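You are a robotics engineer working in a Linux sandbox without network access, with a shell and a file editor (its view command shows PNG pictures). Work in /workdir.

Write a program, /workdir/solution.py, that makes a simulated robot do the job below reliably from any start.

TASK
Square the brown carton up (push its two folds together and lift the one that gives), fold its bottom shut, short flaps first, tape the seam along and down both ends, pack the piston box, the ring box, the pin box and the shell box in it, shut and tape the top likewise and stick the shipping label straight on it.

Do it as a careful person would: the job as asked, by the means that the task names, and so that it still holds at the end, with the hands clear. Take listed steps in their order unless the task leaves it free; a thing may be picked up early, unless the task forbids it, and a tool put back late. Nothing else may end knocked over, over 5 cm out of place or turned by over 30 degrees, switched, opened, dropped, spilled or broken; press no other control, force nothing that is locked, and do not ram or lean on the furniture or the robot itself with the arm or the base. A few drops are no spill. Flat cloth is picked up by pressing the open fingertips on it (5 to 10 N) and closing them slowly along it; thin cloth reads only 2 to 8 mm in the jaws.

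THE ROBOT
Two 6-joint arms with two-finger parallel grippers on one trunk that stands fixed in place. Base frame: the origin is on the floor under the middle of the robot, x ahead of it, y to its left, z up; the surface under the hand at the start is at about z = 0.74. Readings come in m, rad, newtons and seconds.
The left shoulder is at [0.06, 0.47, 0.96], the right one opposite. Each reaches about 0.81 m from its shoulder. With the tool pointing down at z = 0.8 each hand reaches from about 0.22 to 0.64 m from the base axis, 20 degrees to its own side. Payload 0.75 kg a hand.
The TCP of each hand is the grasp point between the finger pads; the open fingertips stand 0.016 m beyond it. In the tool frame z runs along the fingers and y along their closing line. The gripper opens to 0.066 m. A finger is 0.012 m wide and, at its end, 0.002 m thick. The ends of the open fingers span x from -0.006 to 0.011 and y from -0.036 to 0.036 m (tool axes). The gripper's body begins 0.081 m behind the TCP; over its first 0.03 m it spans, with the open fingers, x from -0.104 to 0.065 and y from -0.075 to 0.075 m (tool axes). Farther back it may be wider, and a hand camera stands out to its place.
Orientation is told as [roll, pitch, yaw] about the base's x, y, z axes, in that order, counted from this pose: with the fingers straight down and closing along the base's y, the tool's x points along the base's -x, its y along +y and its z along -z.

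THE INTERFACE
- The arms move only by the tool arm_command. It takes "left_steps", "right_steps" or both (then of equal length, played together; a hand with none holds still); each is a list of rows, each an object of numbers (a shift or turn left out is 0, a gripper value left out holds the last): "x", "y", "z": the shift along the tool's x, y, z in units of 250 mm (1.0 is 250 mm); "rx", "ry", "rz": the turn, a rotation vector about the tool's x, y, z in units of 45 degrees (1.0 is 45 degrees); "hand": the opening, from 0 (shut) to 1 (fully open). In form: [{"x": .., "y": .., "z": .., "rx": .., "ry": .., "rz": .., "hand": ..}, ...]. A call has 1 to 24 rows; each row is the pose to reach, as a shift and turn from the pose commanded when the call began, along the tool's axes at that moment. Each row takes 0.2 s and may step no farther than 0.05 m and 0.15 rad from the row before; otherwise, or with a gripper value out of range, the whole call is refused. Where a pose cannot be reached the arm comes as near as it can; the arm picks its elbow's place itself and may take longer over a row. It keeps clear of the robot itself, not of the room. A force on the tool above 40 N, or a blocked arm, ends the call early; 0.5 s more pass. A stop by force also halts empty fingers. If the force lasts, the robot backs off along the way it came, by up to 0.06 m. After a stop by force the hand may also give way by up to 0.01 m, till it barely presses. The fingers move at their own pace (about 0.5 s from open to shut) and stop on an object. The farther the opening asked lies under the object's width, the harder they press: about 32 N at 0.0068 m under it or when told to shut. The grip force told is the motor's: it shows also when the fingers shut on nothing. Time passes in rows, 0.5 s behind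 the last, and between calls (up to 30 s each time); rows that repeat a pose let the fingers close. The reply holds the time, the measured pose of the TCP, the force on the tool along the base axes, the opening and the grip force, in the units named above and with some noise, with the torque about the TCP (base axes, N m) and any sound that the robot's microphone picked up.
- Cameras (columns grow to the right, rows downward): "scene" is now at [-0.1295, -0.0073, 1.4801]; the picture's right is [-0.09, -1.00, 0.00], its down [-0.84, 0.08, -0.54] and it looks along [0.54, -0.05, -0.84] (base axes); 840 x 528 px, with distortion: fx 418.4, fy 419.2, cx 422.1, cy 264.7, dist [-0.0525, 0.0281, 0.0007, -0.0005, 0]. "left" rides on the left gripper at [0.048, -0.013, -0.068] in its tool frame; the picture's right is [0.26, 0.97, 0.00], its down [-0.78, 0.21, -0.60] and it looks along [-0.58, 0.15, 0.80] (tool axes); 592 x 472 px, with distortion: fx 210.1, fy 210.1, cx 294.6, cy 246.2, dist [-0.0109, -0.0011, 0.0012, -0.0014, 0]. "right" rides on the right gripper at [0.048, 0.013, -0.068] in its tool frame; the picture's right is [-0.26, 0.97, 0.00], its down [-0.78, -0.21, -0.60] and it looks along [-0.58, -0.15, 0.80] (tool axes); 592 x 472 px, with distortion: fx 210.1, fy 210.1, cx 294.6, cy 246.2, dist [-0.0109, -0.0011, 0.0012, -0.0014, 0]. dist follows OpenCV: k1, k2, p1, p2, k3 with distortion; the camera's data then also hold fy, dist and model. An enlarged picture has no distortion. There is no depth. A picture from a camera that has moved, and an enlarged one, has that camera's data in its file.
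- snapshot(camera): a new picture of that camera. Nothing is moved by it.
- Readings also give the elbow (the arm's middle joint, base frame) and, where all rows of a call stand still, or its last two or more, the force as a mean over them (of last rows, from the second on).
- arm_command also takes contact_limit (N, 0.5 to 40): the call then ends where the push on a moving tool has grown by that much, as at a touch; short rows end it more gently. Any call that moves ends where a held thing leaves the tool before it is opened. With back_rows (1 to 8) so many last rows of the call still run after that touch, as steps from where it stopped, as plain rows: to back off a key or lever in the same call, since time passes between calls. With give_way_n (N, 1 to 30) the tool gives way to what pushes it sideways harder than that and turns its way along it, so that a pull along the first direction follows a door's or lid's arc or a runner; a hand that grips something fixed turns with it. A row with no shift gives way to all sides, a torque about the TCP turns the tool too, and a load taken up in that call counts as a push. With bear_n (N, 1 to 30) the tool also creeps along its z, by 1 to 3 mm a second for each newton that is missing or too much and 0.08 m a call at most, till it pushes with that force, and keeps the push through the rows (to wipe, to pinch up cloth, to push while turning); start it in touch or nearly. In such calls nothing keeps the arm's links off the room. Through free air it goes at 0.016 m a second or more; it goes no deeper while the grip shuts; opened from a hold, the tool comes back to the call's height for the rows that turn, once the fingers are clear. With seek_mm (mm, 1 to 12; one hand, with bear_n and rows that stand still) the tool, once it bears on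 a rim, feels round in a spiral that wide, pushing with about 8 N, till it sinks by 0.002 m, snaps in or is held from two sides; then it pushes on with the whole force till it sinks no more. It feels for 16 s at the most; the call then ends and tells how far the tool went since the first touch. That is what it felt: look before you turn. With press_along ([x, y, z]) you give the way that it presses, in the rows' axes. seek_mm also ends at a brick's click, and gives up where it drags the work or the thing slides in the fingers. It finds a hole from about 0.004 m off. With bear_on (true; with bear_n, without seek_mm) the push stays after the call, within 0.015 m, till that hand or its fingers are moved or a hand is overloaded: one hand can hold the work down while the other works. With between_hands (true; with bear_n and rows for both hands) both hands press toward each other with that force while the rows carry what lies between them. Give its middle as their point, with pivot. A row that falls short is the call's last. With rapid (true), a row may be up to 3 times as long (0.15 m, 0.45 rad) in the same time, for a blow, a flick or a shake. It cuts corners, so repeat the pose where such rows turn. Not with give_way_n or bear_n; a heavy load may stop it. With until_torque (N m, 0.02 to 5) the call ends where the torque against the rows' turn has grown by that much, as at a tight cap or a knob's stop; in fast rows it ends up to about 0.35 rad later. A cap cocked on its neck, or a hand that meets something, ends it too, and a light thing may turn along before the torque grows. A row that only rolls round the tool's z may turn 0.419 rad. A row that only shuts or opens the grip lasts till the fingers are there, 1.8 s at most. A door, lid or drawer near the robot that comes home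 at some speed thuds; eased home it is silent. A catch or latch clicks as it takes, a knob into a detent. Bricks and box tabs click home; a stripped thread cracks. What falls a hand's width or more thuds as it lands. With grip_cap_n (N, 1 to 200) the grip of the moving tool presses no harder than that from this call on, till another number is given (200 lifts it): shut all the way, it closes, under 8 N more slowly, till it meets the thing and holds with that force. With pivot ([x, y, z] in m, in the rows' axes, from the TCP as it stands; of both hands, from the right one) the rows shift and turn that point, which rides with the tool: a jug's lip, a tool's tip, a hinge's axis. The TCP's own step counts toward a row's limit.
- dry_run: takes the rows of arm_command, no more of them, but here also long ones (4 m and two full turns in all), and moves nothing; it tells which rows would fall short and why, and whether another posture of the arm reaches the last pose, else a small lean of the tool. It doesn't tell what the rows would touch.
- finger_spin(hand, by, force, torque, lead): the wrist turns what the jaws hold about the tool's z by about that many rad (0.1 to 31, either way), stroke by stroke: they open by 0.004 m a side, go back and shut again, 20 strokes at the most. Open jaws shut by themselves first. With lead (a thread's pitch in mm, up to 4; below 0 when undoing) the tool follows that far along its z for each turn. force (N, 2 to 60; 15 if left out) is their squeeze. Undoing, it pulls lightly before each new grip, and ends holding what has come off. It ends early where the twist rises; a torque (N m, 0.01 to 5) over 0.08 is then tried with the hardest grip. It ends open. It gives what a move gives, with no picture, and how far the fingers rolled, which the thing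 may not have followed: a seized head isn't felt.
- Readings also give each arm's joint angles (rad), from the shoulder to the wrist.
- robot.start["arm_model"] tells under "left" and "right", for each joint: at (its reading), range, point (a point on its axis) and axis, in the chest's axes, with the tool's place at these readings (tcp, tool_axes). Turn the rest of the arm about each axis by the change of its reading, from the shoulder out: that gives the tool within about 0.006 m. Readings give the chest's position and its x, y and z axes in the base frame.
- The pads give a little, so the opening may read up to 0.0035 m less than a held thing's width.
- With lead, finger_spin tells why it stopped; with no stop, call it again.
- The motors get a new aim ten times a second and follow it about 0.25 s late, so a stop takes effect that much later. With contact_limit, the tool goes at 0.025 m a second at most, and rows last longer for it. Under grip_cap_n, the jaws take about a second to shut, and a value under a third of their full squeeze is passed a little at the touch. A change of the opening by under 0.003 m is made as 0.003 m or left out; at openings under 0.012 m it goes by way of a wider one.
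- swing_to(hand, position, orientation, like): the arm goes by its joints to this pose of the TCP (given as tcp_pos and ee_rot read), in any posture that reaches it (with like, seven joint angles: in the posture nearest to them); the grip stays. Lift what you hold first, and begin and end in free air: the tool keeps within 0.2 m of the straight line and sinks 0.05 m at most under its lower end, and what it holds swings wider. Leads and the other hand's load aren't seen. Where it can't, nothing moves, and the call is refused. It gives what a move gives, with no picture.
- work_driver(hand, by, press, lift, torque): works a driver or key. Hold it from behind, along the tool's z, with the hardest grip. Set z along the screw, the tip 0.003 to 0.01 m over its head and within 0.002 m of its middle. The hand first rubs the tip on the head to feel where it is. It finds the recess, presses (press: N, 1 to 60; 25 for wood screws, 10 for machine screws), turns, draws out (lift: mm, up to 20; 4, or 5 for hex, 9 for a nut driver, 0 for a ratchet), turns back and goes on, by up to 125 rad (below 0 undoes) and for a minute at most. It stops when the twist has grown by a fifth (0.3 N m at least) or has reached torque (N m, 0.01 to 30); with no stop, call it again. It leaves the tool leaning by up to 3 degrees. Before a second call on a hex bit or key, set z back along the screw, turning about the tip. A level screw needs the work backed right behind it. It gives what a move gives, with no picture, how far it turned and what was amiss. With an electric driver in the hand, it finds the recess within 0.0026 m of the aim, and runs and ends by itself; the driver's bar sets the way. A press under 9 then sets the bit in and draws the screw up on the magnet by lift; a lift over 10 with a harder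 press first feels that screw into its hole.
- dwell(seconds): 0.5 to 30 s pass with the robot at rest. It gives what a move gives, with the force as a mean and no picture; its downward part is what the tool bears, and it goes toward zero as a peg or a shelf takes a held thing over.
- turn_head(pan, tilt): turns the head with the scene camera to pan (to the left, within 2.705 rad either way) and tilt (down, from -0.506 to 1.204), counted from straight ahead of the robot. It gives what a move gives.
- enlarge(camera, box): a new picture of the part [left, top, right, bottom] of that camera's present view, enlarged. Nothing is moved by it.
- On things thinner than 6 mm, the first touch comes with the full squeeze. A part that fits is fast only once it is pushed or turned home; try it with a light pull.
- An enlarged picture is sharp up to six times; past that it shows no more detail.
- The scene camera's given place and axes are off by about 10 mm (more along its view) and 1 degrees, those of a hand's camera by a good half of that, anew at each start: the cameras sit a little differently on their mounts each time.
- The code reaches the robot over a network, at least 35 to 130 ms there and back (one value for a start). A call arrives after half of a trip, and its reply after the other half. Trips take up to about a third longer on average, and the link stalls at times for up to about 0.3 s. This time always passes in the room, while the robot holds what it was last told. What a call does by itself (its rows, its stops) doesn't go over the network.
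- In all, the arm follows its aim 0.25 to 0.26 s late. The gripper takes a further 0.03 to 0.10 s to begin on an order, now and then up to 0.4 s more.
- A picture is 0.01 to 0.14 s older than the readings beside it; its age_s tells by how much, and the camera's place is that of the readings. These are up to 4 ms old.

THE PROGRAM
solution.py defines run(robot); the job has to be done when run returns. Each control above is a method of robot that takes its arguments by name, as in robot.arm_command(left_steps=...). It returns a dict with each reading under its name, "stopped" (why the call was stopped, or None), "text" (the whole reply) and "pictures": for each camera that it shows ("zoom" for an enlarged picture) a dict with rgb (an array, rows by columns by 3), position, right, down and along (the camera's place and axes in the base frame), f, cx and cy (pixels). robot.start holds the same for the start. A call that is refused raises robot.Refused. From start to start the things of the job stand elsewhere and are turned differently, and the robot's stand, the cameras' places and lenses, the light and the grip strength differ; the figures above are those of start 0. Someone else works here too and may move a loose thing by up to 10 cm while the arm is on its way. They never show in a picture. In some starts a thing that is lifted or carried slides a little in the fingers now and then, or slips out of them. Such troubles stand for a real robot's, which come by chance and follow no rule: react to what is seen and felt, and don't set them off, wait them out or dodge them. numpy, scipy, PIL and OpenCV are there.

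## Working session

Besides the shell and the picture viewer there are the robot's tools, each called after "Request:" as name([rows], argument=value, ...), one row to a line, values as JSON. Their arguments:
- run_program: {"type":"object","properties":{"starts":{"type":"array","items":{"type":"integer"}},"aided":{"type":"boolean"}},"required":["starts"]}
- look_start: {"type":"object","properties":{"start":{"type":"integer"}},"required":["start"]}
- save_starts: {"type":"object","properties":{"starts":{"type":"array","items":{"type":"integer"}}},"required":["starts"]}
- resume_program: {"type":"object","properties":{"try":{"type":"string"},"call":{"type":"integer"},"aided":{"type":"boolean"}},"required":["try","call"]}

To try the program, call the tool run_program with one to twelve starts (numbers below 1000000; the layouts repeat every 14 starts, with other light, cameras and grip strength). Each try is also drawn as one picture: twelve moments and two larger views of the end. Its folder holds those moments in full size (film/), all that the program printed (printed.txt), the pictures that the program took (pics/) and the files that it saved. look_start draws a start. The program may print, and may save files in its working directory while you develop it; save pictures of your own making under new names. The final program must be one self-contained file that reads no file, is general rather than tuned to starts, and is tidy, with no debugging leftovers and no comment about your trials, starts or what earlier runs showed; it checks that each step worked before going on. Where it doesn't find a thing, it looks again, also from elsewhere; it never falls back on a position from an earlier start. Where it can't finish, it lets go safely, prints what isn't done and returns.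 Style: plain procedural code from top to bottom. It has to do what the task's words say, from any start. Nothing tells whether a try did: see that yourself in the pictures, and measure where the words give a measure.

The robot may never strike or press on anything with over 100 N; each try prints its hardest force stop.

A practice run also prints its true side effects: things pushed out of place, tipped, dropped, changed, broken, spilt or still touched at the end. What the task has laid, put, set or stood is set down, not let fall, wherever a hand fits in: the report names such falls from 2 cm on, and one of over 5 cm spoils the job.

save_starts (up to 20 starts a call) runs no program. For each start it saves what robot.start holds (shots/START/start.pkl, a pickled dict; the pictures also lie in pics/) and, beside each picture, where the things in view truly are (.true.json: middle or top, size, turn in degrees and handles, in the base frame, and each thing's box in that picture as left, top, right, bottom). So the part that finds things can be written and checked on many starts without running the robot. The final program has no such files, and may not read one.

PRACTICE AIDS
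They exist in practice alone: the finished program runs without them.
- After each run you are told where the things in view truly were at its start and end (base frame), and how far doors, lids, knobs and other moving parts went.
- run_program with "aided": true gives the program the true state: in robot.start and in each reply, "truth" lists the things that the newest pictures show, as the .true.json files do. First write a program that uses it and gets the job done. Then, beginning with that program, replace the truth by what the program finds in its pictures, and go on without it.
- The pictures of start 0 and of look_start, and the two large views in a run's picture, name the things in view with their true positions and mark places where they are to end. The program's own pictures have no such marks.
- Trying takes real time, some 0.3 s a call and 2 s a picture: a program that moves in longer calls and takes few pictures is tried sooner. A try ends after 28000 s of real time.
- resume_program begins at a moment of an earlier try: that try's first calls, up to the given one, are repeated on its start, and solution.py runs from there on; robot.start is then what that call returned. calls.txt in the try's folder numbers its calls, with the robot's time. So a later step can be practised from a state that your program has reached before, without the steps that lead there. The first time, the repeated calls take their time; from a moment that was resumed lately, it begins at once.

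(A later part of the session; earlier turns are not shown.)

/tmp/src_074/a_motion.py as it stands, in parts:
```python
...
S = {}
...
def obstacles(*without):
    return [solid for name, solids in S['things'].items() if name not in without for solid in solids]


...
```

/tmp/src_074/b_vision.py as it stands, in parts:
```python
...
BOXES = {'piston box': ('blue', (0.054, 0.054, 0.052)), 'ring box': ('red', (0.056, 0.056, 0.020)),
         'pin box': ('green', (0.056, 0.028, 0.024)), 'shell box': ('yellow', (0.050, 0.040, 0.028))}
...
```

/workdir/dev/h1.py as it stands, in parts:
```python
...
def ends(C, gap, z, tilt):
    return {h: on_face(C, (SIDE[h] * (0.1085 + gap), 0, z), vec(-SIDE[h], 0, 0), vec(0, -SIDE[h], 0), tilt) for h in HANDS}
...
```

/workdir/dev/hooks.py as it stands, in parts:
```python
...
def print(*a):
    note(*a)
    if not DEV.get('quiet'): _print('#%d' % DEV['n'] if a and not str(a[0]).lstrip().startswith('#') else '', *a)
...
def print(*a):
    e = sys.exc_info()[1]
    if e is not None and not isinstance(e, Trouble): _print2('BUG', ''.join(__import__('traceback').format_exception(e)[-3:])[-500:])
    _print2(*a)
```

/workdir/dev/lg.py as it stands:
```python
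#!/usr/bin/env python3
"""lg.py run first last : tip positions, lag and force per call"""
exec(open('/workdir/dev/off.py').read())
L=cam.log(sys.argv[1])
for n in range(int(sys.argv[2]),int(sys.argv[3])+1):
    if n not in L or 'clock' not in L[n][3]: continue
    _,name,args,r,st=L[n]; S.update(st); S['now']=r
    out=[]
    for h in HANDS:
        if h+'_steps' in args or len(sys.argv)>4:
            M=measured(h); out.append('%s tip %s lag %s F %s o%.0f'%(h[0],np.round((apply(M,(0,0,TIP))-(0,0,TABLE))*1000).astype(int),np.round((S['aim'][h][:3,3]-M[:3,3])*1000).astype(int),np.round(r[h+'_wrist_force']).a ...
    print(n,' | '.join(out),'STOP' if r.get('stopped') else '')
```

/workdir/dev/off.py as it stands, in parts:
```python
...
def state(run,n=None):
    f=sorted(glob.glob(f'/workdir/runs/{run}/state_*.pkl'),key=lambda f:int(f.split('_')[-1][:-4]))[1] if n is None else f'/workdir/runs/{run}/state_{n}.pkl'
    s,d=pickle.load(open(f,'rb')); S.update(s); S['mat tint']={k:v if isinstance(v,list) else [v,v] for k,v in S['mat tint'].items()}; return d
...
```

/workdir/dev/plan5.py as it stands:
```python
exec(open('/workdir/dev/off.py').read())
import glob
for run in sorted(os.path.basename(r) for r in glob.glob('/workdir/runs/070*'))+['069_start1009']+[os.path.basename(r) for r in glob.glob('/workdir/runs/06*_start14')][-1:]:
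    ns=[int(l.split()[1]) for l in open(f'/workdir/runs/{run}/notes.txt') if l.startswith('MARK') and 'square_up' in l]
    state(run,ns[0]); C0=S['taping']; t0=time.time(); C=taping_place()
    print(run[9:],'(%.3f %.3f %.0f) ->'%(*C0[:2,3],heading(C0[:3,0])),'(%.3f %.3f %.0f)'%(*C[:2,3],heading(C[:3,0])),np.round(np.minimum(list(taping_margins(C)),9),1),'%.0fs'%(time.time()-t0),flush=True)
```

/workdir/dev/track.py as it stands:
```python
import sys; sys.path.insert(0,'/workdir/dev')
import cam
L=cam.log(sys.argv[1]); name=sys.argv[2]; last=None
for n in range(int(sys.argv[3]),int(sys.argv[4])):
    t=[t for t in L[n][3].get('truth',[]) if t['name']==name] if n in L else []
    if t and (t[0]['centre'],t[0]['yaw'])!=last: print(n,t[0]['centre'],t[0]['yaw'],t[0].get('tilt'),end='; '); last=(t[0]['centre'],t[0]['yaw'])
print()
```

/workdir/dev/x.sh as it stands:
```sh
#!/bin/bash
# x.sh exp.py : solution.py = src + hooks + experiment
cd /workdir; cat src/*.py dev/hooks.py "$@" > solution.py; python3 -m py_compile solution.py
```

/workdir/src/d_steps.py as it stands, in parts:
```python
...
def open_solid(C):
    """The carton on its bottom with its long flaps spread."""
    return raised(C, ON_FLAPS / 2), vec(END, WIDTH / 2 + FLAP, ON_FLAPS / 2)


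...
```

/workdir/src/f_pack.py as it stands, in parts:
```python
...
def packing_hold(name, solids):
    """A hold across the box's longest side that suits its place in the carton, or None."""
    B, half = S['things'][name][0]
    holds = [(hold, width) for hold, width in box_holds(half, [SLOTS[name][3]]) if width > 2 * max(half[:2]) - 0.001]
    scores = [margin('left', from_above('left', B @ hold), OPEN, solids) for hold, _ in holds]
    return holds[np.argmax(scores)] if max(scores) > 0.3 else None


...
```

```bash
cd /workdir && python3 dev/plan5.py; cat > dev/awk.py <<'E'
exec(open('/workdir/dev/off.py').read())
for run in sorted(os.path.basename(r) for r in glob.glob('/workdir/runs/07[04]*')):
    ns=[int(l.split()[1]) for l in open(f'/workdir/runs/{run}/notes.txt') if l.startswith('MARK') and 'square_up' in l]
    state(run,ns[0]); out=[]
    for name in BOXES:
        if packing_hold(name, obstacles(*BOXES) + [open_solid(S['packing'])]) is None: out.append('%s %s'%(name,S['things'][name][0][0][:2,3]))
    print(run,out)
E
python3 dev/awk.py
```

```text
100 (0.395 -0.150 -49) -> (0.380 -0.165 -49) [0.7 2.3 2.3 1.  1.  1.  1.  1.  1.  1.  1.  1.  1.  1.  1.  1.  1. ] 17s
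101 (0.365 -0.150 -46) -> (0.365 -0.150 -46) [2.5 1.7 4.  1.  1.  1.  1.  1.  1.  1.  0.9 1.  1.  1.  1.  1.  1. ] 54s
102 (0.365 -0.150 -46) -> (0.365 -0.165 -49) [1.8 2.  3.  1.1 1.  1.  1.  1.  1.  1.  1.  1.  1.  1.  1.  1.  1. ] 4s
103 (0.350 -0.150 -46) -> (0.350 -0.165 -49) [1.1 1.3 3.1 1.1 1.  1.  1.  1.  1.  1.  1.  1.  1.  1.  1.  1.  1. ] 5s
104 (0.350 -0.180 -52) -> (0.350 -0.180 -52) [1.4 1.1 1.3 1.1 1.  1.  1.  1.  1.  1.  1.  1.  1.  1.  1.  1.  1. ] 3s
105 (0.365 -0.150 -46) -> (0.365 -0.165 -49) [1.8 3.5 1.4 1.1 1.  1.  1.  1.  1.  1.  1.  1.  1.  1.  1.  1.  1. ] 3s
106 (0.335 -0.180 -55) -> (0.335 -0.180 -55) [1.1 0.5 2.3 0.7 1.  1.  1.  1.  1.  1.  0.7 1.  1.  1.  0.9 0.6 1. ] 8s
107 (0.350 -0.150 -49) -> (0.365 -0.150 -46) [1.8 3.7 0.8 1.  1.  1.  1.  1.  1.  1.  0.9 1.  1.  1.  1.  1.  1. ] 52s
108 (0.365 -0.150 -46) -> (0.365 -0.165 -49) [2.  2.3 1.3 1.1 1.  1.  1.  1.  1.  1.  1.  1.  1.  1.  1.  1.  1. ] 5s
109 (0.380 -0.135 -46) -> (0.380 -0.150 -46) [0.5 3.4 0.5 0.6 1.  1.  1.  1.  1.  1.  0.6 1.  1.  1.  1.  1.  0.5] 14s
110 (0.350 -0.120 -43) -> (0.350 -0.120 -43) [1.4 2.2 0.5 0.7 1.  1.  1.  1.  1.  1.  0.6 1.  1.  1.  1.  0.6 1. ] 29s
111 (0.350 -0.150 -49) -> (0.350 -0.150 -46) [1.5 0.8 0.9 1.1 1.  1.  1.  1.  1.  1.  1.  1.  1.  1.  1.  0.7 1. ] 34s
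1009 (0.335 -0.180 -55) -> (0.350 -0.180 -52) [1.5 0.8 1.2 1.1 1.  1.  1.  1.  1.  1.  1.  1.  1.  1.  1.  1.  1. ] 19s
14 (0.395 -0.150 -49) -> (0.380 -0.165 -49) [0.6 2.3 2.4 1.  1.  1.  1.  1.  1.  1.  1.  1.  1.  1.  1.  1.  1. ] 21s
070_start100 ['pin box [0.652 0.26 ]']
070_start101 []
070_start102 ['ring box [0.627 0.119]']
070_start103 []
070_start104 ['pin box [0.608 0.182]']
070_start105 []
070_start106 []
070_start107 []
070_start108 []
070_start109 []
070_start110 []
070_start111 ['pin box [0.598 0.159]']
074_start112 []
074_start113 []
074_start114 ['pin box [0.654 0.259]']
074_start115 []
074_start116 ['ring box [0.629 0.12 ]']
074_start117 []
074_start118 ['pin box [0.611 0.185]']
074_start119 []
074_start120 []
074_start123 []
074_start124 []
074_start125 ['pin box [0.596 0.159]']
```

```bash
cd /workdir
sed -i 's/    if len(leg) > 3 and DEV\[.truth.\]: quietly(gun_report, .leg.)/    if (len(leg) > 3 or leg[0][3] == 180 and leg[0][4] > 0) and DEV["truth"]: quietly(gun_report, "leg")/' dev/hooks.py; grep -n "gun_report, " dev/hooks.py; dev/x.sh dev/e0.py
```

```text
91:    if (len(leg) > 3 or leg[0][3] == 180 and leg[0][4] > 0) and DEV["truth"]: quietly(gun_report, "leg")
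```

Request:
run_program(starts=[126,128,129,130,131,132,133,134,135,137,138,139], aided=true)

```text
start 126: the program ran to its end; ended at 1121 s after 608 calls; force stops 0; side effects: none; picture: runs/077_start126/film.png
truly, at the start (base frame, m): piston box middle [0.46, 0.203, 0.766], turned -112.0 degrees; brown carton inside top [0.4, -0.007, 0.818], turned -109.0 degrees; ring box middle [0.56, 0.198, 0.75], turned 121.0 degrees; pin box middle [0.315, 0.214, 0.752], turned 135.0 degrees; shell box middle [0.469, 0.296, 0.754], turned 52.0 degrees; shipping label middle [0.722, -0.371, 0.815], turned -67.0 degrees; brown carton back bottom flap middle [0.309, -0.134, 0.751], turned to 0.0 degrees (shut 90.0, open 0.0); brown carton back wall middle [0.393, -0.163, 0.751], turned to 178.0 degrees (shut 90.0, open 0.0); brown carton front bottom flap middle [0.358, 0.008, 0.742], turned to 0.0 degrees (shut 90.0, open 0.0); brown carton back top flap middle [0.477, -0.192, 0.751], turned to 0.0 degrees (shut 90.0, open 0.0); brown carton left bottom flap middle [0.371, 0.035, 0.748], turned to 0.0 degrees (shut 90.0, open 0.0); brown carton left wall middle [0.452, 0.007, 0.748], turned to 2.0 degrees (shut 90.0, open 0.0); brown carton front top flap middle [0.526, -0.051, 0.742], turned to 0.0 degrees (shut 90.0, open 0.0); brown carton left top flap middle [0.532, -0.021, 0.748], turned to 0.0 degrees (shut 90.0, open 0.0)
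truly, at the end (base frame, m): brown carton middle [0.457, 0.014, 0.792], turned -93.0 degrees; brown carton inside top [0.38, 0.018, 0.748], turned -93.0 degrees; shipping label middle [0.345, 0.017, 0.845], turned -5.0 degrees
truly, parts that move: brown carton back bottom flap turns from 90 (shut) to 0 (open) degrees: 0 at the start, 0 to 90.5 on the way, 90 at the end; brown carton back wall turns from 90 (shut) to 0 (open) degrees: 178 at the start, 45 to 178 on the way, 92.5 at the end; brown carton front bottom flap turns from 90 (shut) to 0 (open) degrees: 0 at the start, 0 to 90.6 on the way, 90.1 at the end; brown carton back top flap turns from 90 (shut) to 0 (open) degrees: 0 at the start, -124.5 to 90.5 on the way, 90.2 at the end; brown carton left bottom flap turns from 90 (shut) to 0 (open) degrees: 0 at the start, 0 to 162.5 on the way, 89.7 at the end; brown carton left wall turns from 90 (shut) to 0 (open) degrees: 2 at the start, 2 to 135 on the way, 87.5 at the end; brown carton front top flap turns from 90 (shut) to 0 (open) degrees: 0 at the start, -112.1 to 90.5 on the way, 90.4 at the end; brown carton left top flap turns from 90 (shut) to 0 (open) degrees: 0 at the start, 0 to 165.4 on the way, 95.5 at the end
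#608 The carton is packed, taped and labelled.

start 128: the program ran to its end; ended at 1092 s after 640 calls; force stops 0; side effects: none; picture: runs/077_start128/film.png
truly, at the start (base frame, m): brown carton middle [0.452, -0.059, 0.742], turned -87.0 degrees; piston box middle [0.586, 0.145, 0.766], turned -40.0 degrees; brown carton inside top [0.407, -0.062, 0.818], turned -87.0 degrees; ring box middle [0.474, 0.329, 0.75], turned 111.0 degrees; pin box middle [0.656, 0.251, 0.752], turned -97.0 degrees; shell box middle [0.321, 0.18, 0.754], turned 159.0 degrees; shipping label middle [0.696, -0.315, 0.815], turned -117.0 degrees; brown carton front bottom flap middle [0.363, -0.064, 0.742], turned to 0.0 degrees (shut 90.0, open 0.0); brown carton left bottom flap middle [0.365, -0.034, 0.748], turned to 0.0 degrees (shut 90.0, open 0.0); brown carton back bottom flap middle [0.372, -0.214, 0.751], turned to 0.0 degrees (shut 90.0, open 0.0); brown carton left wall middle [0.45, -0.029, 0.748], turned to 2.0 degrees (shut 90.0, open 0.0); brown carton back wall middle [0.46, -0.209, 0.751], turned to 178.0 degrees (shut 90.0, open 0.0); brown carton left top flap middle [0.535, -0.024, 0.748], turned to 0.0 degrees (shut 90.0, open 0.0); brown carton front top flap middle [0.54, -0.054, 0.742], turned to 0.0 degrees (shut 90.0, open 0.0); brown carton back top flap middle [0.549, -0.203, 0.751], turned to 0.0 degrees (shut 90.0, open 0.0)
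truly, at the end (base frame, m): brown carton middle [0.46, 0.009, 0.792], turned -95.0 degrees; brown carton inside top [0.384, 0.015, 0.748], turned -95.0 degrees; shipping label middle [0.418, 0.007, 0.845], turned -4.0 degrees
truly, parts that move: brown carton front bottom flap turns from 90 (shut) to 0 (open) degrees: 0 at the start, 0 to 90.5 on the way, 90.1 at the end; brown carton left bottom flap turns from 90 (shut) to 0 (open) degrees: 0 at the start, 0 to 165.4 on the way, 89.8 at the end; brown carton back bottom flap turns from 90 (shut) to 0 (open) degrees: 0 at the start, 0 to 90.4 on the way, 90 at the end; brown carton left wall turns from 90 (shut) to 0 (open) degrees: 2 at the start, 2 to 135 on the way, 87.4 at the end; brown carton back wall turns from 90 (shut) to 0 (open) degrees: 178 at the start, 45 to 178 on the way, 92.6 at the end; brown carton left top flap turns from 90 (shut) to 0 (open) degrees: 0 at the start, 0 to 165.2 on the way, 95.1 at the end; brown carton front top flap turns from 90 (shut) to 0 (open) degrees: 0 at the start, -115.3 to 90.5 on the way, 90.4 at the end; brown carton back top flap turns from 90 (shut) to 0 (open) degrees: 0 at the start, -127 to 90.5 on the way, 90.1 at the end
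#640 The carton is packed, taped and labelled.

start 129: the program ran to its end; ended at 1302 s after 747 calls; force stops 0; side effects: none; picture: runs/077_start129/film.png
truly, at the start (base frame, m): brown carton middle [0.331, -0.148, 0.742], turned -105.0 degrees; piston box middle [0.435, 0.152, 0.766], turned 135.0 degrees; brown carton inside top [0.288, -0.136, 0.818], turned -105.0 degrees; ring box middle [0.569, -0.17, 0.75], turned 78.0 degrees; pin box middle [0.333, 0.093, 0.752], turned 121.0 degrees; shell box middle [0.428, 0.054, 0.754], turned 77.0 degrees; shipping label middle [0.586, -0.512, 0.815], turned -116.0 degrees; brown carton back top flap middle [0.379, -0.316, 0.751], turned to 0.0 degrees (shut 90.0, open 0.0); brown carton back wall middle [0.293, -0.293, 0.751], turned to 178.0 degrees (shut 90.0, open 0.0); brown carton left wall middle [0.339, -0.119, 0.748], turned to 2.0 degrees (shut 90.0, open 0.0); brown carton left bottom flap middle [0.257, -0.097, 0.748], turned to 0.0 degrees (shut 90.0, open 0.0); brown carton front top flap middle [0.417, -0.171, 0.742], turned to 0.0 degrees (shut 90.0, open 0.0); brown carton left top flap middle [0.421, -0.141, 0.748], turned to 0.0 degrees (shut 90.0, open 0.0); brown carton back bottom flap middle [0.207, -0.27, 0.751], turned to 0.0 degrees (shut 90.0, open 0.0); brown carton front bottom flap middle [0.246, -0.125, 0.742], turned to 0.0 degrees (shut 90.0, open 0.0); label feeder middle [0.609, -0.523, 0.777], turned -116.0 degrees
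truly, at the end (base frame, m): brown carton middle [0.453, 0.011, 0.792], turned -93.0 degrees; brown carton inside top [0.377, 0.015, 0.748], turned -93.0 degrees; shipping label middle [0.41, 0.009, 0.845], turned -2.0 degrees
truly, parts that move: brown carton back top flap turns from 90 (shut) to 0 (open) degrees: 0 at the start, -125.9 to 90.5 on the way, 90.1 at the end; brown carton back wall turns from 90 (shut) to 0 (open) degrees: 178 at the start, 45 to 178 on the way, 92.1 at the end; brown carton left wall turns from 90 (shut) to 0 (open) degrees: 2 at the start, 2 to 135 on the way, 87.9 at the end; brown carton left bottom flap turns from 90 (shut) to 0 (open) degrees: 0 at the start, 0 to 166 on the way, 89.7 at the end; brown carton front top flap turns from 90 (shut) to 0 (open) degrees: 0 at the start, -111.2 to 90.5 on the way, 90.4 at the end; brown carton left top flap turns from 90 (shut) to 0 (open) degrees: 0 at the start, 0 to 165.1 on the way, 95 at the end; brown carton back bottom flap turns from 90 (shut) to 0 (open) degrees: 0 at the start, 0 to 90.5 on the way, 90 at the end; brown carton front bottom flap turns from 90 (shut) to 0 (open) degrees: 0 at the start, 0 to 90.6 on the way, 90.1 at the end
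   #309 take_gun STOPPED: stopped in row 11 (right hand): the held thing left the tool; the commanded pose is now th
#311 shut and tape: the tape gun slipped out
#474 pack box: the ring box was moved
   #507 <genexpr> STOPPED: stopped in row 4 (left hand): the held thing left the tool; the commanded pose is now the 
   #510 put_box STOPPED: stopped in row 4 (left hand): the force on the tool changed by as much as was asked; the c
#747 The carton is packed, taped and labelled.

start 130: the program ran to its end; ended at 1093 s after 629 calls; force stops 0; side effects: none; picture: runs/077_start130/film.png
truly, at the start (base frame, m): brown carton middle [0.428, -0.101, 0.742], turned -78.0 degrees; piston box middle [0.585, 0.245, 0.766], turned -147.0 degrees; brown carton inside top [0.384, -0.11, 0.818], turned -78.0 degrees; ring box middle [0.627, 0.119, 0.75], turned -127.0 degrees; pin box middle [0.369, 0.069, 0.752], turned -178.0 degrees; shell box middle [0.465, 0.111, 0.754], turned 144.0 degrees; shipping label middle [0.711, -0.368, 0.815], turned -115.0 degrees; brown carton back bottom flap middle [0.373, -0.266, 0.751], turned to 0.0 degrees (shut 90.0, open 0.0); brown carton front bottom flap middle [0.341, -0.119, 0.742], turned to 0.0 degrees (shut 90.0, open 0.0); brown carton back wall middle [0.46, -0.247, 0.751], turned to 178.0 degrees (shut 90.0, open 0.0); brown carton left bottom flap middle [0.339, -0.089, 0.748], turned to 0.0 degrees (shut 90.0, open 0.0); brown carton left wall middle [0.422, -0.071, 0.748], turned to 2.0 degrees (shut 90.0, open 0.0); brown carton back top flap middle [0.546, -0.228, 0.751], turned to 0.0 degrees (shut 90.0, open 0.0); brown carton front top flap middle [0.515, -0.082, 0.742], turned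 to 0.0 degrees (shut 90.0, open 0.0); brown carton left top flap middle [0.505, -0.053, 0.748], turned to 0.0 degrees (shut 90.0, open 0.0); red tape gun middle [0.429, -0.536, 0.769], turned 10.0 degrees
truly, at the end (base frame, m): brown carton middle [0.451, 0.017, 0.792], turned -93.0 degrees; brown carton inside top [0.375, 0.021, 0.748], turned -93.0 degrees; shipping label middle [0.406, 0.014, 0.845], turned -2.0 degrees
truly, parts that move: brown carton back bottom flap turns from 90 (shut) to 0 (open) degrees: 0 at the start, 0 to 90.4 on the way, 90 at the end; brown carton front bottom flap turns from 90 (shut) to 0 (open) degrees: 0 at the start, 0 to 90.5 on the way, 90.1 at the end; brown carton back wall turns from 90 (shut) to 0 (open) degrees: 178 at the start, 45 to 178 on the way, 92.6 at the end; brown carton left bottom flap turns from 90 (shut) to 0 (open) degrees: 0 at the start, 0 to 161.9 on the way, 89.7 at the end; brown carton left wall turns from 90 (shut) to 0 (open) degrees: 2 at the start, 2 to 135 on the way, 87.4 at the end; brown carton back top flap turns from 90 (shut) to 0 (open) degrees: 0 at the start, -127.3 to 90.5 on the way, 90 at the end; brown carton front top flap turns from 90 (shut) to 0 (open) degrees: 0 at the start, -106.2 to 90.4 on the way, 90.4 at the end; brown carton left top flap turns from 90 (shut) to 0 (open) degrees: 0 at the start, 0 to 162.5 on the way, 93.8 at the end
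   #598 lay_label: right hand out of reach, approached as far as the arm can: row 9 (row 9: the arm can't take that pose from this posture; short by 0.032 m and 0.105 rad)
#598 lay label: a hand met something on its way
#629 The carton is packed, taped and labelled.

start 131: the program ran to its end; ended at 1205 s after 709 calls; force stops 0; side effects: none; picture: runs/077_start131/film.png
truly, at the start (base frame, m): brown carton middle [0.355, -0.126, 0.742], turned -3.0 degrees; piston box middle [0.435, 0.069, 0.766], turned 34.0 degrees; brown carton inside top [0.353, -0.171, 0.818], turned -3.0 degrees; ring box middle [0.483, 0.176, 0.75], turned -130.0 degrees; pin box middle [0.305, 0.125, 0.752], turned 166.0 degrees; shell box middle [0.463, 0.294, 0.754], turned -140.0 degrees; shipping label middle [0.649, -0.426, 0.815], turned -104.0 degrees; brown carton left top flap middle [0.329, -0.04, 0.748], turned to 0.0 degrees (shut 90.0, open 0.0); brown carton front top flap middle [0.359, -0.037, 0.742], turned to 0.0 degrees (shut 90.0, open 0.0); brown carton front bottom flap middle [0.351, -0.215, 0.742], turned to 0.0 degrees (shut 90.0, open 0.0); brown carton back bottom flap middle [0.501, -0.222, 0.751], turned to 0.0 degrees (shut 90.0, open 0.0); brown carton left bottom flap middle [0.321, -0.209, 0.748], turned to 0.0 degrees (shut 90.0, open 0.0); brown carton back wall middle [0.505, -0.133, 0.751], turned to 178.0 degrees (shut 90.0, open 0.0); brown carton left wall middle [0.325, -0.125, 0.748], turned to 2.0 degrees (shut 90.0, open 0.0); brown carton back top flap middle [0.509, -0.044, 0.751], turned to 0.0 degrees (shut 90.0, open 0.0); red tape gun middle [0.429, -0.536, 0.769], turned 10.0 degrees
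truly, at the end (base frame, m): brown carton middle [0.446, 0.016, 0.792], turned -93.0 degrees; brown carton inside top [0.369, 0.02, 0.748], turned -93.0 degrees; shipping label middle [0.399, 0.014, 0.845], turned -2.0 degrees
truly, parts that move: brown carton left top flap turns from 90 (shut) to 0 (open) degrees: 0 at the start, 0 to 164.4 on the way, 95.9 at the end; brown carton front top flap turns from 90 (shut) to 0 (open) degrees: 0 at the start, -108.3 to 90.5 on the way, 90.4 at the end; brown carton front bottom flap turns from 90 (shut) to 0 (open) degrees: 0 at the start, 0 to 90.6 on the way, 90.1 at the end; brown carton back bottom flap turns from 90 (shut) to 0 (open) degrees: 0 at the start, 0 to 90.4 on the way, 90 at the end; brown carton left bottom flap turns from 90 (shut) to 0 (open) degrees: 0 at the start, 0 to 162.4 on the way, 89.7 at the end; brown carton back wall turns from 90 (shut) to 0 (open) degrees: 178 at the start, 45 to 178 on the way, 92.6 at the end; brown carton left wall turns from 90 (shut) to 0 (open) degrees: 2 at the start, 2 to 135 on the way, 87.4 at the end; brown carton back top flap turns from 90 (shut) to 0 (open) degrees: 0 at the start, -125.8 to 90.5 on the way, 90 at the end
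#95 shift box: the pin box is no longer where it was
   #170 put_box STOPPED: stopped in row 5 (left hand): the force on the tool changed by as much as was asked; the c
   #416 pick_box STOPPED: stopped in row 5 (left hand): the held thing left the tool; the commanded pose is now the 
#416 pack box: the arms were stopped: stopped in row 5 (left hand): the held thing left the tool; the commanded pose is now the measured one
#417 pack box: the piston box slipped out
   #524 pick_box STOPPED: stopped in row 6 (left hand): the held thing left the tool; the commanded pose is now the 
#524 pack box: the arms were stopped: stopped in row 6 (left hand): the held thing left the tool; the commanded pose is now the measured one
#525 pack box: the shell box slipped out
#709 The carton is packed, taped and labelled.

start 132: the program ran to its end; ended at 1096 s after 638 calls; force stops 0; side effects: none; picture: runs/077_start132/film.png
truly, at the start (base frame, m): brown carton middle [0.415, 0.035, 0.742], turned -90.0 degrees; piston box middle [0.56, 0.275, 0.766], turned -33.0 degrees; brown carton inside top [0.37, 0.035, 0.818], turned -90.0 degrees; ring box middle [0.335, 0.339, 0.75], turned -177.0 degrees; pin box middle [0.611, 0.187, 0.752], turned -18.0 degrees; shell box middle [0.448, 0.37, 0.754], turned -121.0 degrees; shipping label middle [0.615, -0.31, 0.815], turned -90.0 degrees; brown carton back bottom flap middle [0.326, -0.115, 0.751], turned to 0.0 degrees (shut 90.0, open 0.0); brown carton back wall middle [0.415, -0.115, 0.751], turned to 178.0 degrees (shut 90.0, open 0.0); brown carton front bottom flap middle [0.326, 0.035, 0.742], turned to 0.0 degrees (shut 90.0, open 0.0); brown carton left bottom flap middle [0.33, 0.065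, 0.748], turned to 0.0 degrees (shut 90.0, open 0.0); brown carton left wall middle [0.415, 0.065, 0.748], turned to 2.0 degrees (shut 90.0, open 0.0); brown carton back top flap middle [0.504, -0.115, 0.751], turned to 0.0 degrees (shut 90.0, open 0.0); brown carton front top flap middle [0.504, 0.035, 0.742], turned to 0.0 degrees (shut 90.0, open 0.0); brown carton left top flap middle [0.5, 0.065, 0.748], turned to 0.0 degrees (shut 90.0, open 0.0); label feeder middle [0.641, -0.31, 0.777], turned -90.0 degrees
truly, at the end (base frame, m): brown carton middle [0.452, 0.018, 0.792], turned -92.0 degrees; brown carton inside top [0.375, 0.021, 0.748], turned -92.0 degrees; shipping label middle [0.342, 0.017, 0.845], turned -2.0 degrees
truly, parts that move: brown carton back bottom flap turns from 90 (shut) to 0 (open) degrees: 0 at the start, 0 to 90.5 on the way, 90 at the end; brown carton back wall turns from 90 (shut) to 0 (open) degrees: 178 at the start, 45 to 178 on the way, 92.1 at the end; brown carton front bottom flap turns from 90 (shut) to 0 (open) degrees: 0 at the start, 0 to 90.7 on the way, 90.1 at the end; brown carton left bottom flap turns from 90 (shut) to 0 (open) degrees: 0 at the start, 0 to 165.1 on the way, 89.7 at the end; brown carton left wall turns from 90 (shut) to 0 (open) degrees: 2 at the start, 2 to 135 on the way, 87.9 at the end; brown carton back top flap turns from 90 (shut) to 0 (open) degrees: 0 at the start, -126.9 to 90.5 on the way, 90.3 at the end; brown carton front top flap turns from 90 (shut) to 0 (open) degrees: 0 at the start, -113.8 to 90.5 on the way, 90.4 at the end; brown carton left top flap turns from 90 (shut) to 0 (open) degrees: 0 at the start, 0 to 166.1 on the way, 95.4 at the end
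#366 pack box: the piston box is no longer where it was
#638 The carton is packed, taped and labelled.

start 133: the program ran to its end; ended at 1117 s after 646 calls; force stops 0; side effects: none; picture: runs/077_start133/film.png
truly, at the start (base frame, m): brown carton middle [0.416, 0.003, 0.742], turned -96.0 degrees; piston box middle [0.391, 0.206, 0.766], turned 149.0 degrees; brown carton inside top [0.372, 0.008, 0.818], turned -96.0 degrees; ring box middle [0.613, 0.277, 0.75], turned -69.0 degrees; pin box middle [0.354, 0.316, 0.752], turned 163.0 degrees; shell box middle [0.503, 0.163, 0.754], turned -22.0 degrees; shipping label middle [0.714, -0.285, 0.815], turned -88.0 degrees; brown carton back bottom flap middle [0.311, -0.136, 0.751], turned to 0.0 degrees (shut 90.0, open 0.0); brown carton front bottom flap middle [0.328, 0.013, 0.742], turned to 0.0 degrees (shut 90.0, open 0.0); brown carton left bottom flap middle [0.335, 0.043, 0.748], turned to 0.0 degrees (shut 90.0, open 0.0); brown carton back wall middle [0.399, -0.146, 0.751], turned to 178.0 degrees (shut 90.0, open 0.0); brown carton left wall middle [0.42, 0.033, 0.748], turned to 2.0 degrees (shut 90.0, open 0.0); brown carton back top flap middle [0.488, -0.156, 0.751], turned to 0.0 degrees (shut 90.0, open 0.0); brown carton front top flap middle [0.505, -0.007, 0.742], turned to 0.0 degrees (shut 90.0, open 0.0); brown carton left top flap middle [0.504, 0.023, 0.748], turned to 0.0 degrees (shut 90.0, open 0.0); red tape gun middle [0.429, -0.436, 0.769], turned 10.0 degrees
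truly, at the end (base frame, m): brown carton middle [0.452, 0.019, 0.792], turned -92.0 degrees; brown carton inside top [0.375, 0.022, 0.748], turned -92.0 degrees; shipping label middle [0.347, 0.018, 0.845], turned -2.0 degrees
truly, parts that move: brown carton back bottom flap turns from 90 (shut) to 0 (open) degrees: 0 at the start, 0 to 90.5 on the way, 90 at the end; brown carton front bottom flap turns from 90 (shut) to 0 (open) degrees: 0 at the start, 0 to 90.6 on the way, 90.1 at the end; brown carton left bottom flap turns from 90 (shut) to 0 (open) degrees: 0 at the start, 0 to 165.2 on the way, 89.7 at the end; brown carton back wall turns from 90 (shut) to 0 (open) degrees: 178 at the start, 45 to 178 on the way, 92 at the end; brown carton left wall turns from 90 (shut) to 0 (open) degrees: 2 at the start, 2 to 135 on the way, 88 at the end; brown carton back top flap turns from 90 (shut) to 0 (open) degrees: 0 at the start, -124.7 to 90.5 on the way, 90.3 at the end; brown carton front top flap turns from 90 (shut) to 0 (open) degrees: 0 at the start, -114.1 to 90.5 on the way, 90.4 at the end; brown carton left top flap turns from 90 (shut) to 0 (open) degrees: 0 at the start, 0 to 164.4 on the way, 95 at the end
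#366 pack box: the piston box is no longer where it was
#646 The carton is packed, taped and labelled.

start 134: the program ran to its end; ended at 1136 s after 675 calls; force stops 0; side effects: none; picture: runs/077_start134/film.png
truly, at the start (base frame, m): brown carton middle [0.416, -0.106, 0.742], turned -83.0 degrees; piston box middle [0.634, -0.082, 0.766], turned 2.0 degrees; brown carton inside top [0.372, -0.111, 0.818], turned -83.0 degrees; ring box middle [0.333, 0.078, 0.75], turned -26.0 degrees; pin box middle [0.419, 0.105, 0.752], turned -49.0 degrees; shell box middle [0.456, 0.272, 0.754], turned 23.0 degrees; shipping label middle [0.612, -0.371, 0.815], turned -108.0 degrees; brown carton back bottom flap middle [0.347, -0.266, 0.751], turned to 0.0 degrees (shut 90.0, open 0.0); brown carton back wall middle [0.435, -0.254, 0.751], turned to 178.0 degrees (shut 90.0, open 0.0); brown carton front bottom flap middle [0.328, -0.117, 0.742], turned to 0.0 degrees (shut 90.0, open 0.0); brown carton left bottom flap middle [0.328, -0.086, 0.748], turned to 0.0 degrees (shut 90.0, open 0.0); brown carton left wall middle [0.412, -0.076, 0.748], turned to 2.0 degrees (shut 90.0, open 0.0); brown carton back top flap middle [0.523, -0.243, 0.751], turned to 0.0 degrees (shut 90.0, open 0.0); brown carton front top flap middle [0.504, -0.095, 0.742], turned to 0.0 degrees (shut 90.0, open 0.0); brown carton left top flap middle [0.496, -0.065, 0.748], turned to 0.0 degrees (shut 90.0, open 0.0); label feeder middle [0.636, -0.379, 0.777], turned -108.0 degrees
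truly, at the end (base frame, m): brown carton middle [0.456, 0.02, 0.792], turned -91.0 degrees; brown carton inside top [0.38, 0.021, 0.748], turned -91.0 degrees; shipping label middle [0.411, 0.017, 0.845], turned 0.0 degrees
truly, parts that move: brown carton back bottom flap turns from 90 (shut) to 0 (open) degrees: 0 at the start, 0 to 90.5 on the way, 90 at the end; brown carton back wall turns from 90 (shut) to 0 (open) degrees: 178 at the start, 45 to 178 on the way, 91.4 at the end; brown carton front bottom flap turns from 90 (shut) to 0 (open) degrees: 0 at the start, 0 to 90.8 on the way, 90.1 at the end; brown carton left bottom flap turns from 90 (shut) to 0 (open) degrees: 0 at the start, 0 to 162.6 on the way, 89.7 at the end; brown carton left wall turns from 90 (shut) to 0 (open) degrees: 2 at the start, 2 to 135 on the way, 88.6 at the end; brown carton back top flap turns from 90 (shut) to 0 (open) degrees: 0 at the start, -127.2 to 90.8 on the way, 90.3 at the end; brown carton front top flap turns from 90 (shut) to 0 (open) degrees: 0 at the start, -113.9 to 90.6 on the way, 90.5 at the end; brown carton left top flap turns from 90 (shut) to 0 (open) degrees: 0 at the start, 0 to 163.1 on the way, 95.5 at the end
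#121 shift box: the ring box is no longer where it was
#675 The carton is packed, taped and labelled.

start 135: the program ran to its end; ended at 1046 s after 608 calls; force stops 0; side effects: none; picture: runs/077_start135/film.png
truly, at the start (base frame, m): brown carton middle [0.449, 0.121, 0.742], turned -97.0 degrees; piston box middle [0.631, 0.143, 0.766], turned -26.0 degrees; brown carton inside top [0.405, 0.127, 0.818], turned -97.0 degrees; ring box middle [0.291, 0.351, 0.75], turned -172.0 degrees; pin box middle [0.399, 0.382, 0.752], turned -68.0 degrees; shell box middle [0.415, 0.283, 0.754], turned 156.0 degrees; shipping label middle [0.717, -0.242, 0.815], turned -63.0 degrees; brown carton back bottom flap middle [0.342, -0.017, 0.751], turned to 0.0 degrees (shut 90.0, open 0.0); brown carton back wall middle [0.43, -0.028, 0.751], turned to 178.0 degrees (shut 90.0, open 0.0); brown carton left bottom flap middle [0.369, 0.162, 0.748], turned to 0.0 degrees (shut 90.0, open 0.0); brown carton left wall middle [0.453, 0.151, 0.748], turned to 2.0 degrees (shut 90.0, open 0.0); brown carton left top flap middle [0.537, 0.14, 0.748], turned to 0.0 degrees (shut 90.0, open 0.0); brown carton front bottom flap middle [0.361, 0.132, 0.742], turned to 0.0 degrees (shut 90.0, open 0.0); brown carton back top flap middle [0.518, -0.039, 0.751], turned to 0.0 degrees (shut 90.0, open 0.0); brown carton front top flap middle [0.537, 0.11, 0.742], turned to 0.0 degrees (shut 90.0, open 0.0)
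truly, at the end (base frame, m): brown carton middle [0.454, 0.02, 0.792], turned -92.0 degrees; brown carton inside top [0.377, 0.022, 0.748], turned -92.0 degrees; shipping label middle [0.409, 0.017, 0.845], turned -1.0 degrees
truly, parts that move: brown carton back bottom flap turns from 90 (shut) to 0 (open) degrees: 0 at the start, 0 to 90.5 on the way, 90 at the end; brown carton back wall turns from 90 (shut) to 0 (open) degrees: 178 at the start, 45 to 178 on the way, 92.5 at the end; brown carton left bottom flap turns from 90 (shut) to 0 (open) degrees: 0 at the start, 0 to 163.1 on the way, 89.7 at the end; brown carton left wall turns from 90 (shut) to 0 (open) degrees: 2 at the start, 2 to 135 on the way, 87.5 at the end; brown carton left top flap turns from 90 (shut) to 0 (open) degrees: 0 at the start, 0 to 163.1 on the way, 94.4 at the end; brown carton front bottom flap turns from 90 (shut) to 0 (open) degrees: 0 at the start, 0 to 90.5 on the way, 90.1 at the end; brown carton back top flap turns from 90 (shut) to 0 (open) degrees: 0 at the start, -126.1 to 90.4 on the way, 90 at the end; brown carton front top flap turns from 90 (shut) to 0 (open) degrees: 0 at the start, -111.3 to 90.4 on the way, 90.4 at the end
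#141 shift box: the piston box is no longer where it was
#608 The carton is packed, taped and labelled.

start 137: the program ran to its end; ended at 1033 s after 584 calls; force stops 0; side effects: none; picture: runs/077_start137/film.png
truly, at the start (base frame, m): brown carton middle [0.443, 0.142, 0.742], turned -83.0 degrees; piston box middle [0.635, 0.3, 0.766], turned 138.0 degrees; brown carton inside top [0.399, 0.137, 0.818], turned -83.0 degrees; ring box middle [0.442, 0.37, 0.75], turned -173.0 degrees; pin box middle [0.528, 0.357, 0.752], turned -30.0 degrees; shell box middle [0.386, 0.474, 0.754], turned -123.0 degrees; shipping label middle [0.686, -0.21, 0.815], turned -91.0 degrees; brown carton back bottom flap middle [0.374, -0.018, 0.751], turned to 0.0 degrees (shut 90.0, open 0.0); brown carton back wall middle [0.462, -0.007, 0.751], turned to 178.0 degrees (shut 90.0, open 0.0); brown carton front bottom flap middle [0.355, 0.131, 0.742], turned to 0.0 degrees (shut 90.0, open 0.0); brown carton left bottom flap middle [0.355, 0.162, 0.748], turned to 0.0 degrees (shut 90.0, open 0.0); brown carton back top flap middle [0.55, 0.004, 0.751], turned to 0.0 degrees (shut 90.0, open 0.0); brown carton left wall middle [0.439, 0.172, 0.748], turned to 2.0 degrees (shut 90.0, open 0.0); brown carton front top flap middle [0.531, 0.153, 0.742], turned to 0.0 degrees (shut 90.0, open 0.0); brown carton left top flap middle [0.524, 0.183, 0.748], turned to 0.0 degrees (shut 90.0, open 0.0); red tape gun middle [0.479, -0.336, 0.769], turned 10.0 degrees
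truly, at the end (base frame, m): brown carton middle [0.455, 0.018, 0.792], turned -93.0 degrees; brown carton inside top [0.378, 0.022, 0.748], turned -93.0 degrees; shipping label middle [0.414, 0.014, 0.845], turned -3.0 degrees
truly, parts that move: brown carton back bottom flap turns from 90 (shut) to 0 (open) degrees: 0 at the start, 0 to 90.4 on the way, 90 at the end; brown carton back wall turns from 90 (shut) to 0 (open) degrees: 178 at the start, 45 to 178 on the way, 92.5 at the end; brown carton front bottom flap turns from 90 (shut) to 0 (open) degrees: 0 at the start, 0 to 90.6 on the way, 90.1 at the end; brown carton left bottom flap turns from 90 (shut) to 0 (open) degrees: 0 at the start, 0 to 165.3 on the way, 89.7 at the end; brown carton back top flap turns from 90 (shut) to 0 (open) degrees: 0 at the start, -125.7 to 90.5 on the way, 90 at the end; brown carton left wall turns from 90 (shut) to 0 (open) degrees: 2 at the start, 2 to 135 on the way, 87.5 at the end; brown carton front top flap turns from 90 (shut) to 0 (open) degrees: 0 at the start, -111 to 90.4 on the way, 90.4 at the end; brown carton left top flap turns from 90 (shut) to 0 (open) degrees: 0 at the start, 0 to 163.8 on the way, 94.4 at the end
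   #399 pick_box STOPPED: stopped in row 5 (left hand): the held thing left the tool; the commanded pose is now the 
#399 pack box: the arms were stopped: stopped in row 5 (left hand): the held thing left the tool; the commanded pose is now the measured one
#400 pack box: the shell box slipped out
#584 The carton is packed, taped and labelled.

start 138: the program ran to its end; ended at 1100 s after 628 calls; force stops 0; side effects: none; picture: runs/077_start138/film.png
truly, at the start (base frame, m): brown carton middle [0.461, 0.123, 0.742], turned -72.0 degrees; piston box middle [0.646, 0.112, 0.766], turned -57.0 degrees; brown carton inside top [0.419, 0.109, 0.818], turned -72.0 degrees; ring box middle [0.496, 0.386, 0.75], turned -52.0 degrees; pin box middle [0.382, 0.285, 0.752], turned -120.0 degrees; shell box middle [0.294, 0.326, 0.754], turned -17.0 degrees; shipping label middle [0.672, -0.2, 0.815], turned -76.0 degrees; brown carton back bottom flap middle [0.422, -0.047, 0.751], turned to 0.0 degrees (shut 90.0, open 0.0); brown carton front bottom flap middle [0.377, 0.096, 0.742], turned to 0.0 degrees (shut 90.0, open 0.0); brown carton back wall middle [0.507, -0.02, 0.751], turned to 178.0 degrees (shut 90.0, open 0.0); brown carton left bottom flap middle [0.371, 0.126, 0.748], turned to 0.0 degrees (shut 90.0, open 0.0); brown carton left wall middle [0.452, 0.152, 0.748], turned to 2.0 degrees (shut 90.0, open 0.0); brown carton back top flap middle [0.592, 0.007, 0.751], turned to 0.0 degrees (shut 90.0, open 0.0); brown carton front top flap middle [0.546, 0.15, 0.742], turned to 0.0 degrees (shut 90.0, open 0.0); brown carton left top flap middle [0.533, 0.178, 0.748], turned to 0.0 degrees (shut 90.0, open 0.0); red tape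 gun middle [0.429, -0.336, 0.769], turned 10.0 degrees
truly, at the end (base frame, m): brown carton middle [0.452, 0.02, 0.792], turned -91.0 degrees; brown carton inside top [0.376, 0.022, 0.748], turned -91.0 degrees; shipping label middle [0.342, 0.019, 0.845], turned -2.0 degrees
truly, parts that move: brown carton back bottom flap turns from 90 (shut) to 0 (open) degrees: 0 at the start, 0 to 90.4 on the way, 90 at the end; brown carton front bottom flap turns from 90 (shut) to 0 (open) degrees: 0 at the start, 0 to 90.6 on the way, 90.1 at the end; brown carton back wall turns from 90 (shut) to 0 (open) degrees: 178 at the start, 45 to 178 on the way, 92.6 at the end; brown carton left bottom flap turns from 90 (shut) to 0 (open) degrees: 0 at the start, 0 to 165.1 on the way, 89.7 at the end; brown carton left wall turns from 90 (shut) to 0 (open) degrees: 2 at the start, 2 to 135 on the way, 87.4 at the end; brown carton back top flap turns from 90 (shut) to 0 (open) degrees: 0 at the start, -126.8 to 90.5 on the way, 90.2 at the end; brown carton front top flap turns from 90 (shut) to 0 (open) degrees: 0 at the start, -110.5 to 90.5 on the way, 90.3 at the end; brown carton left top flap turns from 90 (shut) to 0 (open) degrees: 0 at the start, 0 to 163.8 on the way, 95.2 at the end
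   #320 turn_over: left hand out of reach, approached as far as the arm can: row 10 (row 10: the arm can't take that pose from this posture; short by 0.005 m and 0.035 rad)
#320 turn over: a hand met something on its way
#426 pack box: the pin box is no longer where it was
#628 The carton is packed, taped and labelled.

start 139: the program ran to its end; ended at 1092 s after 626 calls; force stops 0; side effects: none; picture: runs/077_start139/film.png
truly, at the start (base frame, m): brown carton middle [0.415, 0.085, 0.742], turned -90.0 degrees; piston box middle [0.524, 0.394, 0.766], turned -169.0 degrees; brown carton inside top [0.37, 0.085, 0.818], turned -90.0 degrees; ring box middle [0.353, 0.263, 0.75], turned -166.0 degrees; pin box middle [0.599, 0.16, 0.752], turned 53.0 degrees; shell box middle [0.348, 0.37, 0.754], turned -74.0 degrees; shipping label middle [0.615, -0.26, 0.815], turned -90.0 degrees; brown carton back bottom flap middle [0.326, -0.065, 0.751], turned to 0.0 degrees (shut 90.0, open 0.0); brown carton back wall middle [0.415, -0.065, 0.751], turned to 178.0 degrees (shut 90.0, open 0.0); brown carton back top flap middle [0.504, -0.065, 0.751], turned to 0.0 degrees (shut 90.0, open 0.0); brown carton front bottom flap middle [0.326, 0.085, 0.742], turned to 0.0 degrees (shut 90.0, open 0.0); brown carton left bottom flap middle [0.33, 0.115, 0.748], turned to 0.0 degrees (shut 90.0, open 0.0); brown carton left wall middle [0.415, 0.115, 0.748], turned to 2.0 degrees (shut 90.0, open 0.0); brown carton front top flap middle [0.504, 0.085, 0.742], turned to 0.0 degrees (shut 90.0, open 0.0); brown carton left top flap middle [0.5, 0.115, 0.748], turned to 0.0 degrees (shut 90.0, open 0.0); red tape gun middle [0.429, -0.386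, 0.769], turned 10.0 degrees
truly, at the end (base frame, m): brown carton middle [0.454, 0.016, 0.792], turned -92.0 degrees; brown carton inside top [0.377, 0.019, 0.748], turned -92.0 degrees; shipping label middle [0.41, 0.014, 0.845], turned -2.0 degrees
truly, parts that move: brown carton back bottom flap turns from 90 (shut) to 0 (open) degrees: 0 at the start, 0 to 90.5 on the way, 90 at the end; brown carton back wall turns from 90 (shut) to 0 (open) degrees: 178 at the start, 45 to 178 on the way, 91.9 at the end; brown carton back top flap turns from 90 (shut) to 0 (open) degrees: 0 at the start, -126.9 to 90.5 on the way, 90.1 at the end; brown carton front bottom flap turns from 90 (shut) to 0 (open) degrees: 0 at the start, 0 to 90.6 on the way, 90.1 at the end; brown carton left bottom flap turns from 90 (shut) to 0 (open) degrees: 0 at the start, 0 to 163.3 on the way, 89.7 at the end; brown carton left wall turns from 90 (shut) to 0 (open) degrees: 2 at the start, 2 to 135 on the way, 88.1 at the end; brown carton front top flap turns from 90 (shut) to 0 (open) degrees: 0 at the start, -113.6 to 90.5 on the way, 90.4 at the end; brown carton left top flap turns from 90 (shut) to 0 (open) degrees: 0 at the start, 0 to 163.4 on the way, 94.2 at the end
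   #104 pick_box STOPPED: stopped in row 4 (left hand): the held thing left the tool; the commanded pose is now the 
#104 shift box: the arms were stopped: stopped in row 4 (left hand): the held thing left the tool; the commanded pose is now the measured one
#105 shift box: the shell box slipped out
#626 The carton is packed, taped and labelled.
```

```bash
cd /workdir; for r in runs/077_start*; do echo -n "$(basename $r): "; grep 'roll: heard' $r/notes.txt | sed 's/.*#\([0-9]*\) roll: heard: //; s/rip/r/g; s/snap/S/g; s/, //g' | tr '\n' ' '; grep 'leg roller' $r/notes.txt | grep 'phi 3[12]' | sed 's/.*roller \[\([^]]*\)\] bel.*/\1/' | awk '{printf "%s ", $3}'; echo; done; (cd runs; python3 ../dev/tails.py 077_start*); grep -A6 -B3 '#507' runs/077_start129/notes.txt; grep 'box \[' runs/077_start129/notes.txt; python3 dev/track.py 077_start129 "ring box" 470 520; python3 dev/lg.py 077_start129 503 513
```

```text
077_start126: rrr rr rrrr r r r S rSrSrr r rrrr r r r S 150 139 134 157 77 72 66 61 88 
077_start128: rrr r rrrr r r r S rr r rrrr r r r S 148 139 135 157 78 72 65 62 89 
077_start129: rr r rrrr r r r r S rr r rrrr r r r S 152 141 136 158 75 72 68 61 91 
077_start130: rrr r rrrr r r S rr rr rrrr r r r S 149 138 135 130 125 120 113 159 75 70 62 88 
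077_start131: rr r rrrr r r r r S rSrSrr rr rrrr r r r S 157 141 136 158 80 75 70 66 61 93 
077_start132: rrr r rrrr r r S rr r rrrr r r r S 147 138 133 127 124 119 114 156 77 72 67 64 90 
077_start133: rrr r rrrr r r r S rr rr rrrr r r r S 152 144 139 136 163 76 75 70 66 60 91 
077_start134: rr rrr rrrr r r r S rSrSrr rr rrrr r r r S 153 148 142 137 163 78 77 70 65 59 91 
077_start135: rrr rr rrrr r r r S rr rr rrrr r r r S 149 144 139 162 77 77 70 64 61 94 
077_start137: rr r rrrr r r r r S rrr r rrrr r r r S 153 146 141 136 163 78 72 67 62 90 
077_start138: rrr rr rrrr r r r S rSrSrr rr rrrr r r r S 148 139 136 160 76 73 66 62 89 
077_start139: rrr rr rrrr r r r S rr r rrrr r r r S 149 147 142 135 162 77 74 69 64 92 
077_start126 B near 60 far 64 off -1,-1 | T near 90 far 90 off 0,-1
077_start128 B near 64 far 63 off -1,-1 | T near 90 far 90 off 0,-1
077_start129 B near 62 far 61 off -0,-2 | T near 90 far 90 off 0,-1
077_start130 B near 61 far 62 off -1,-1 | T near 90 far 90 off 0,-1
077_start131 B near 61 far 65 off 0,-1 | T near 90 far 90 off 0,-1
077_start132 B near 62 far 64 off -0,-1 | T near 90 far 90 off 0,-0
077_start133 B near 61 far 64 off -1,-1 | T near 90 far 90 off 0,-1
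077_start134 B near 62 far 63 off -1,-1 | T near 90 far 90 off 0,-1
077_start135 B near 59 far 64 off 0,-1 | T near 90 far 90 off 0,0
077_start137 B near 62 far 66 off -1,-0 | T near 90 far 90 off -0,0
077_start138 B near 61 far 60 off 0,-1 | T near 90 far 90 off 1,-1
077_start139 B near 63 far 66 off 0,-1 | T near 90 far 90 off 0,-1
MARK 437 pack_box piston box t=800
MARK 465 pack_box ring box t=841
pack box: the ring box was moved
  #507 <genexpr> STOPPED: stopped in row 4 (left hand): the held thing left the tool; the commanded pose is now the 
  #510 put_box STOPPED: stopped in row 4 (left hand): the force on the tool changed by as much as was asked; the c
MARK 540 pack_box pin box t=937
MARK 568 pack_box shell box t=974
    piston box [  5 -41  30] yaw -1 tilt 0 
    ring box [44 36 18] yaw 88 tilt 0 
    pin box [-24   6  19] yaw -1 tilt 7 
    piston box [  5 -41  30] yaw -1 tilt 0 
    ring box [44 36 18] yaw 88 tilt 0 
    pin box [-24   6  19] yaw -1 tilt 7 
    shell box [-19  47  20] yaw -1 tilt 6 
470 [0.491, 0.214, 0.75] 14.0 0; 473 [0.508, 0.191, 0.75] 15.0 0; 474 [0.517, 0.177, 0.75] 15.0 0; 475 [0.539, 0.147, 0.75] 15.0 0; 504 [0.543, 0.145, 0.981] 17.0 22; 505 [0.375, 0.315, 0.979] -162.0 0; 506 [0.375, 0.316, 0.815] -162.0 1; 507 [0.375, 0.316, 0.75] -162.0 0; 510 [0.377, 0.315, 0.75] -162.0 0; 511 [0.367, 0.344, 0.75] -163.0 0; 512 [0.366, 0.344, 0.75] -163.0 0; 
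503 l tip [542 156   5] lag [-1  0 -5] F [-6  3  4] o54 
504 l tip [547 152 237] lag [ 0  0 -2] F [ 8 -5  1] o54 
505 l tip [368 320 234] lag [-2 -1  0] F [ 3 -3  0] o54 
506 l tip [369 320  69] lag [-2 -1 -3] F [0 0 2] o54 
507 l tip [368 321  51] lag [ -2  -2 -25] F [-1 -1  1] o0 STOP
508 l tip [371 316  34] lag [-5  3 -8] F [ 1 -1  2] o0 
509 l tip [366 318  25] lag [-4  3 -7] F [ 0 -1  2] o0 
510 l tip [368 317  21] lag [ -6   4 -23] F [-1  0  8] o0 STOP
511 l tip [367 317  22] lag [ 1  0 -1] F [-1 -1  2] o63 
512 l tip [368 318 110] lag [-1  0 -4] F [ 0  0 -3] o63 
513 l tip [367 319 238] lag [-1  0 -4] F [ 0 -1 -3] o63 
```

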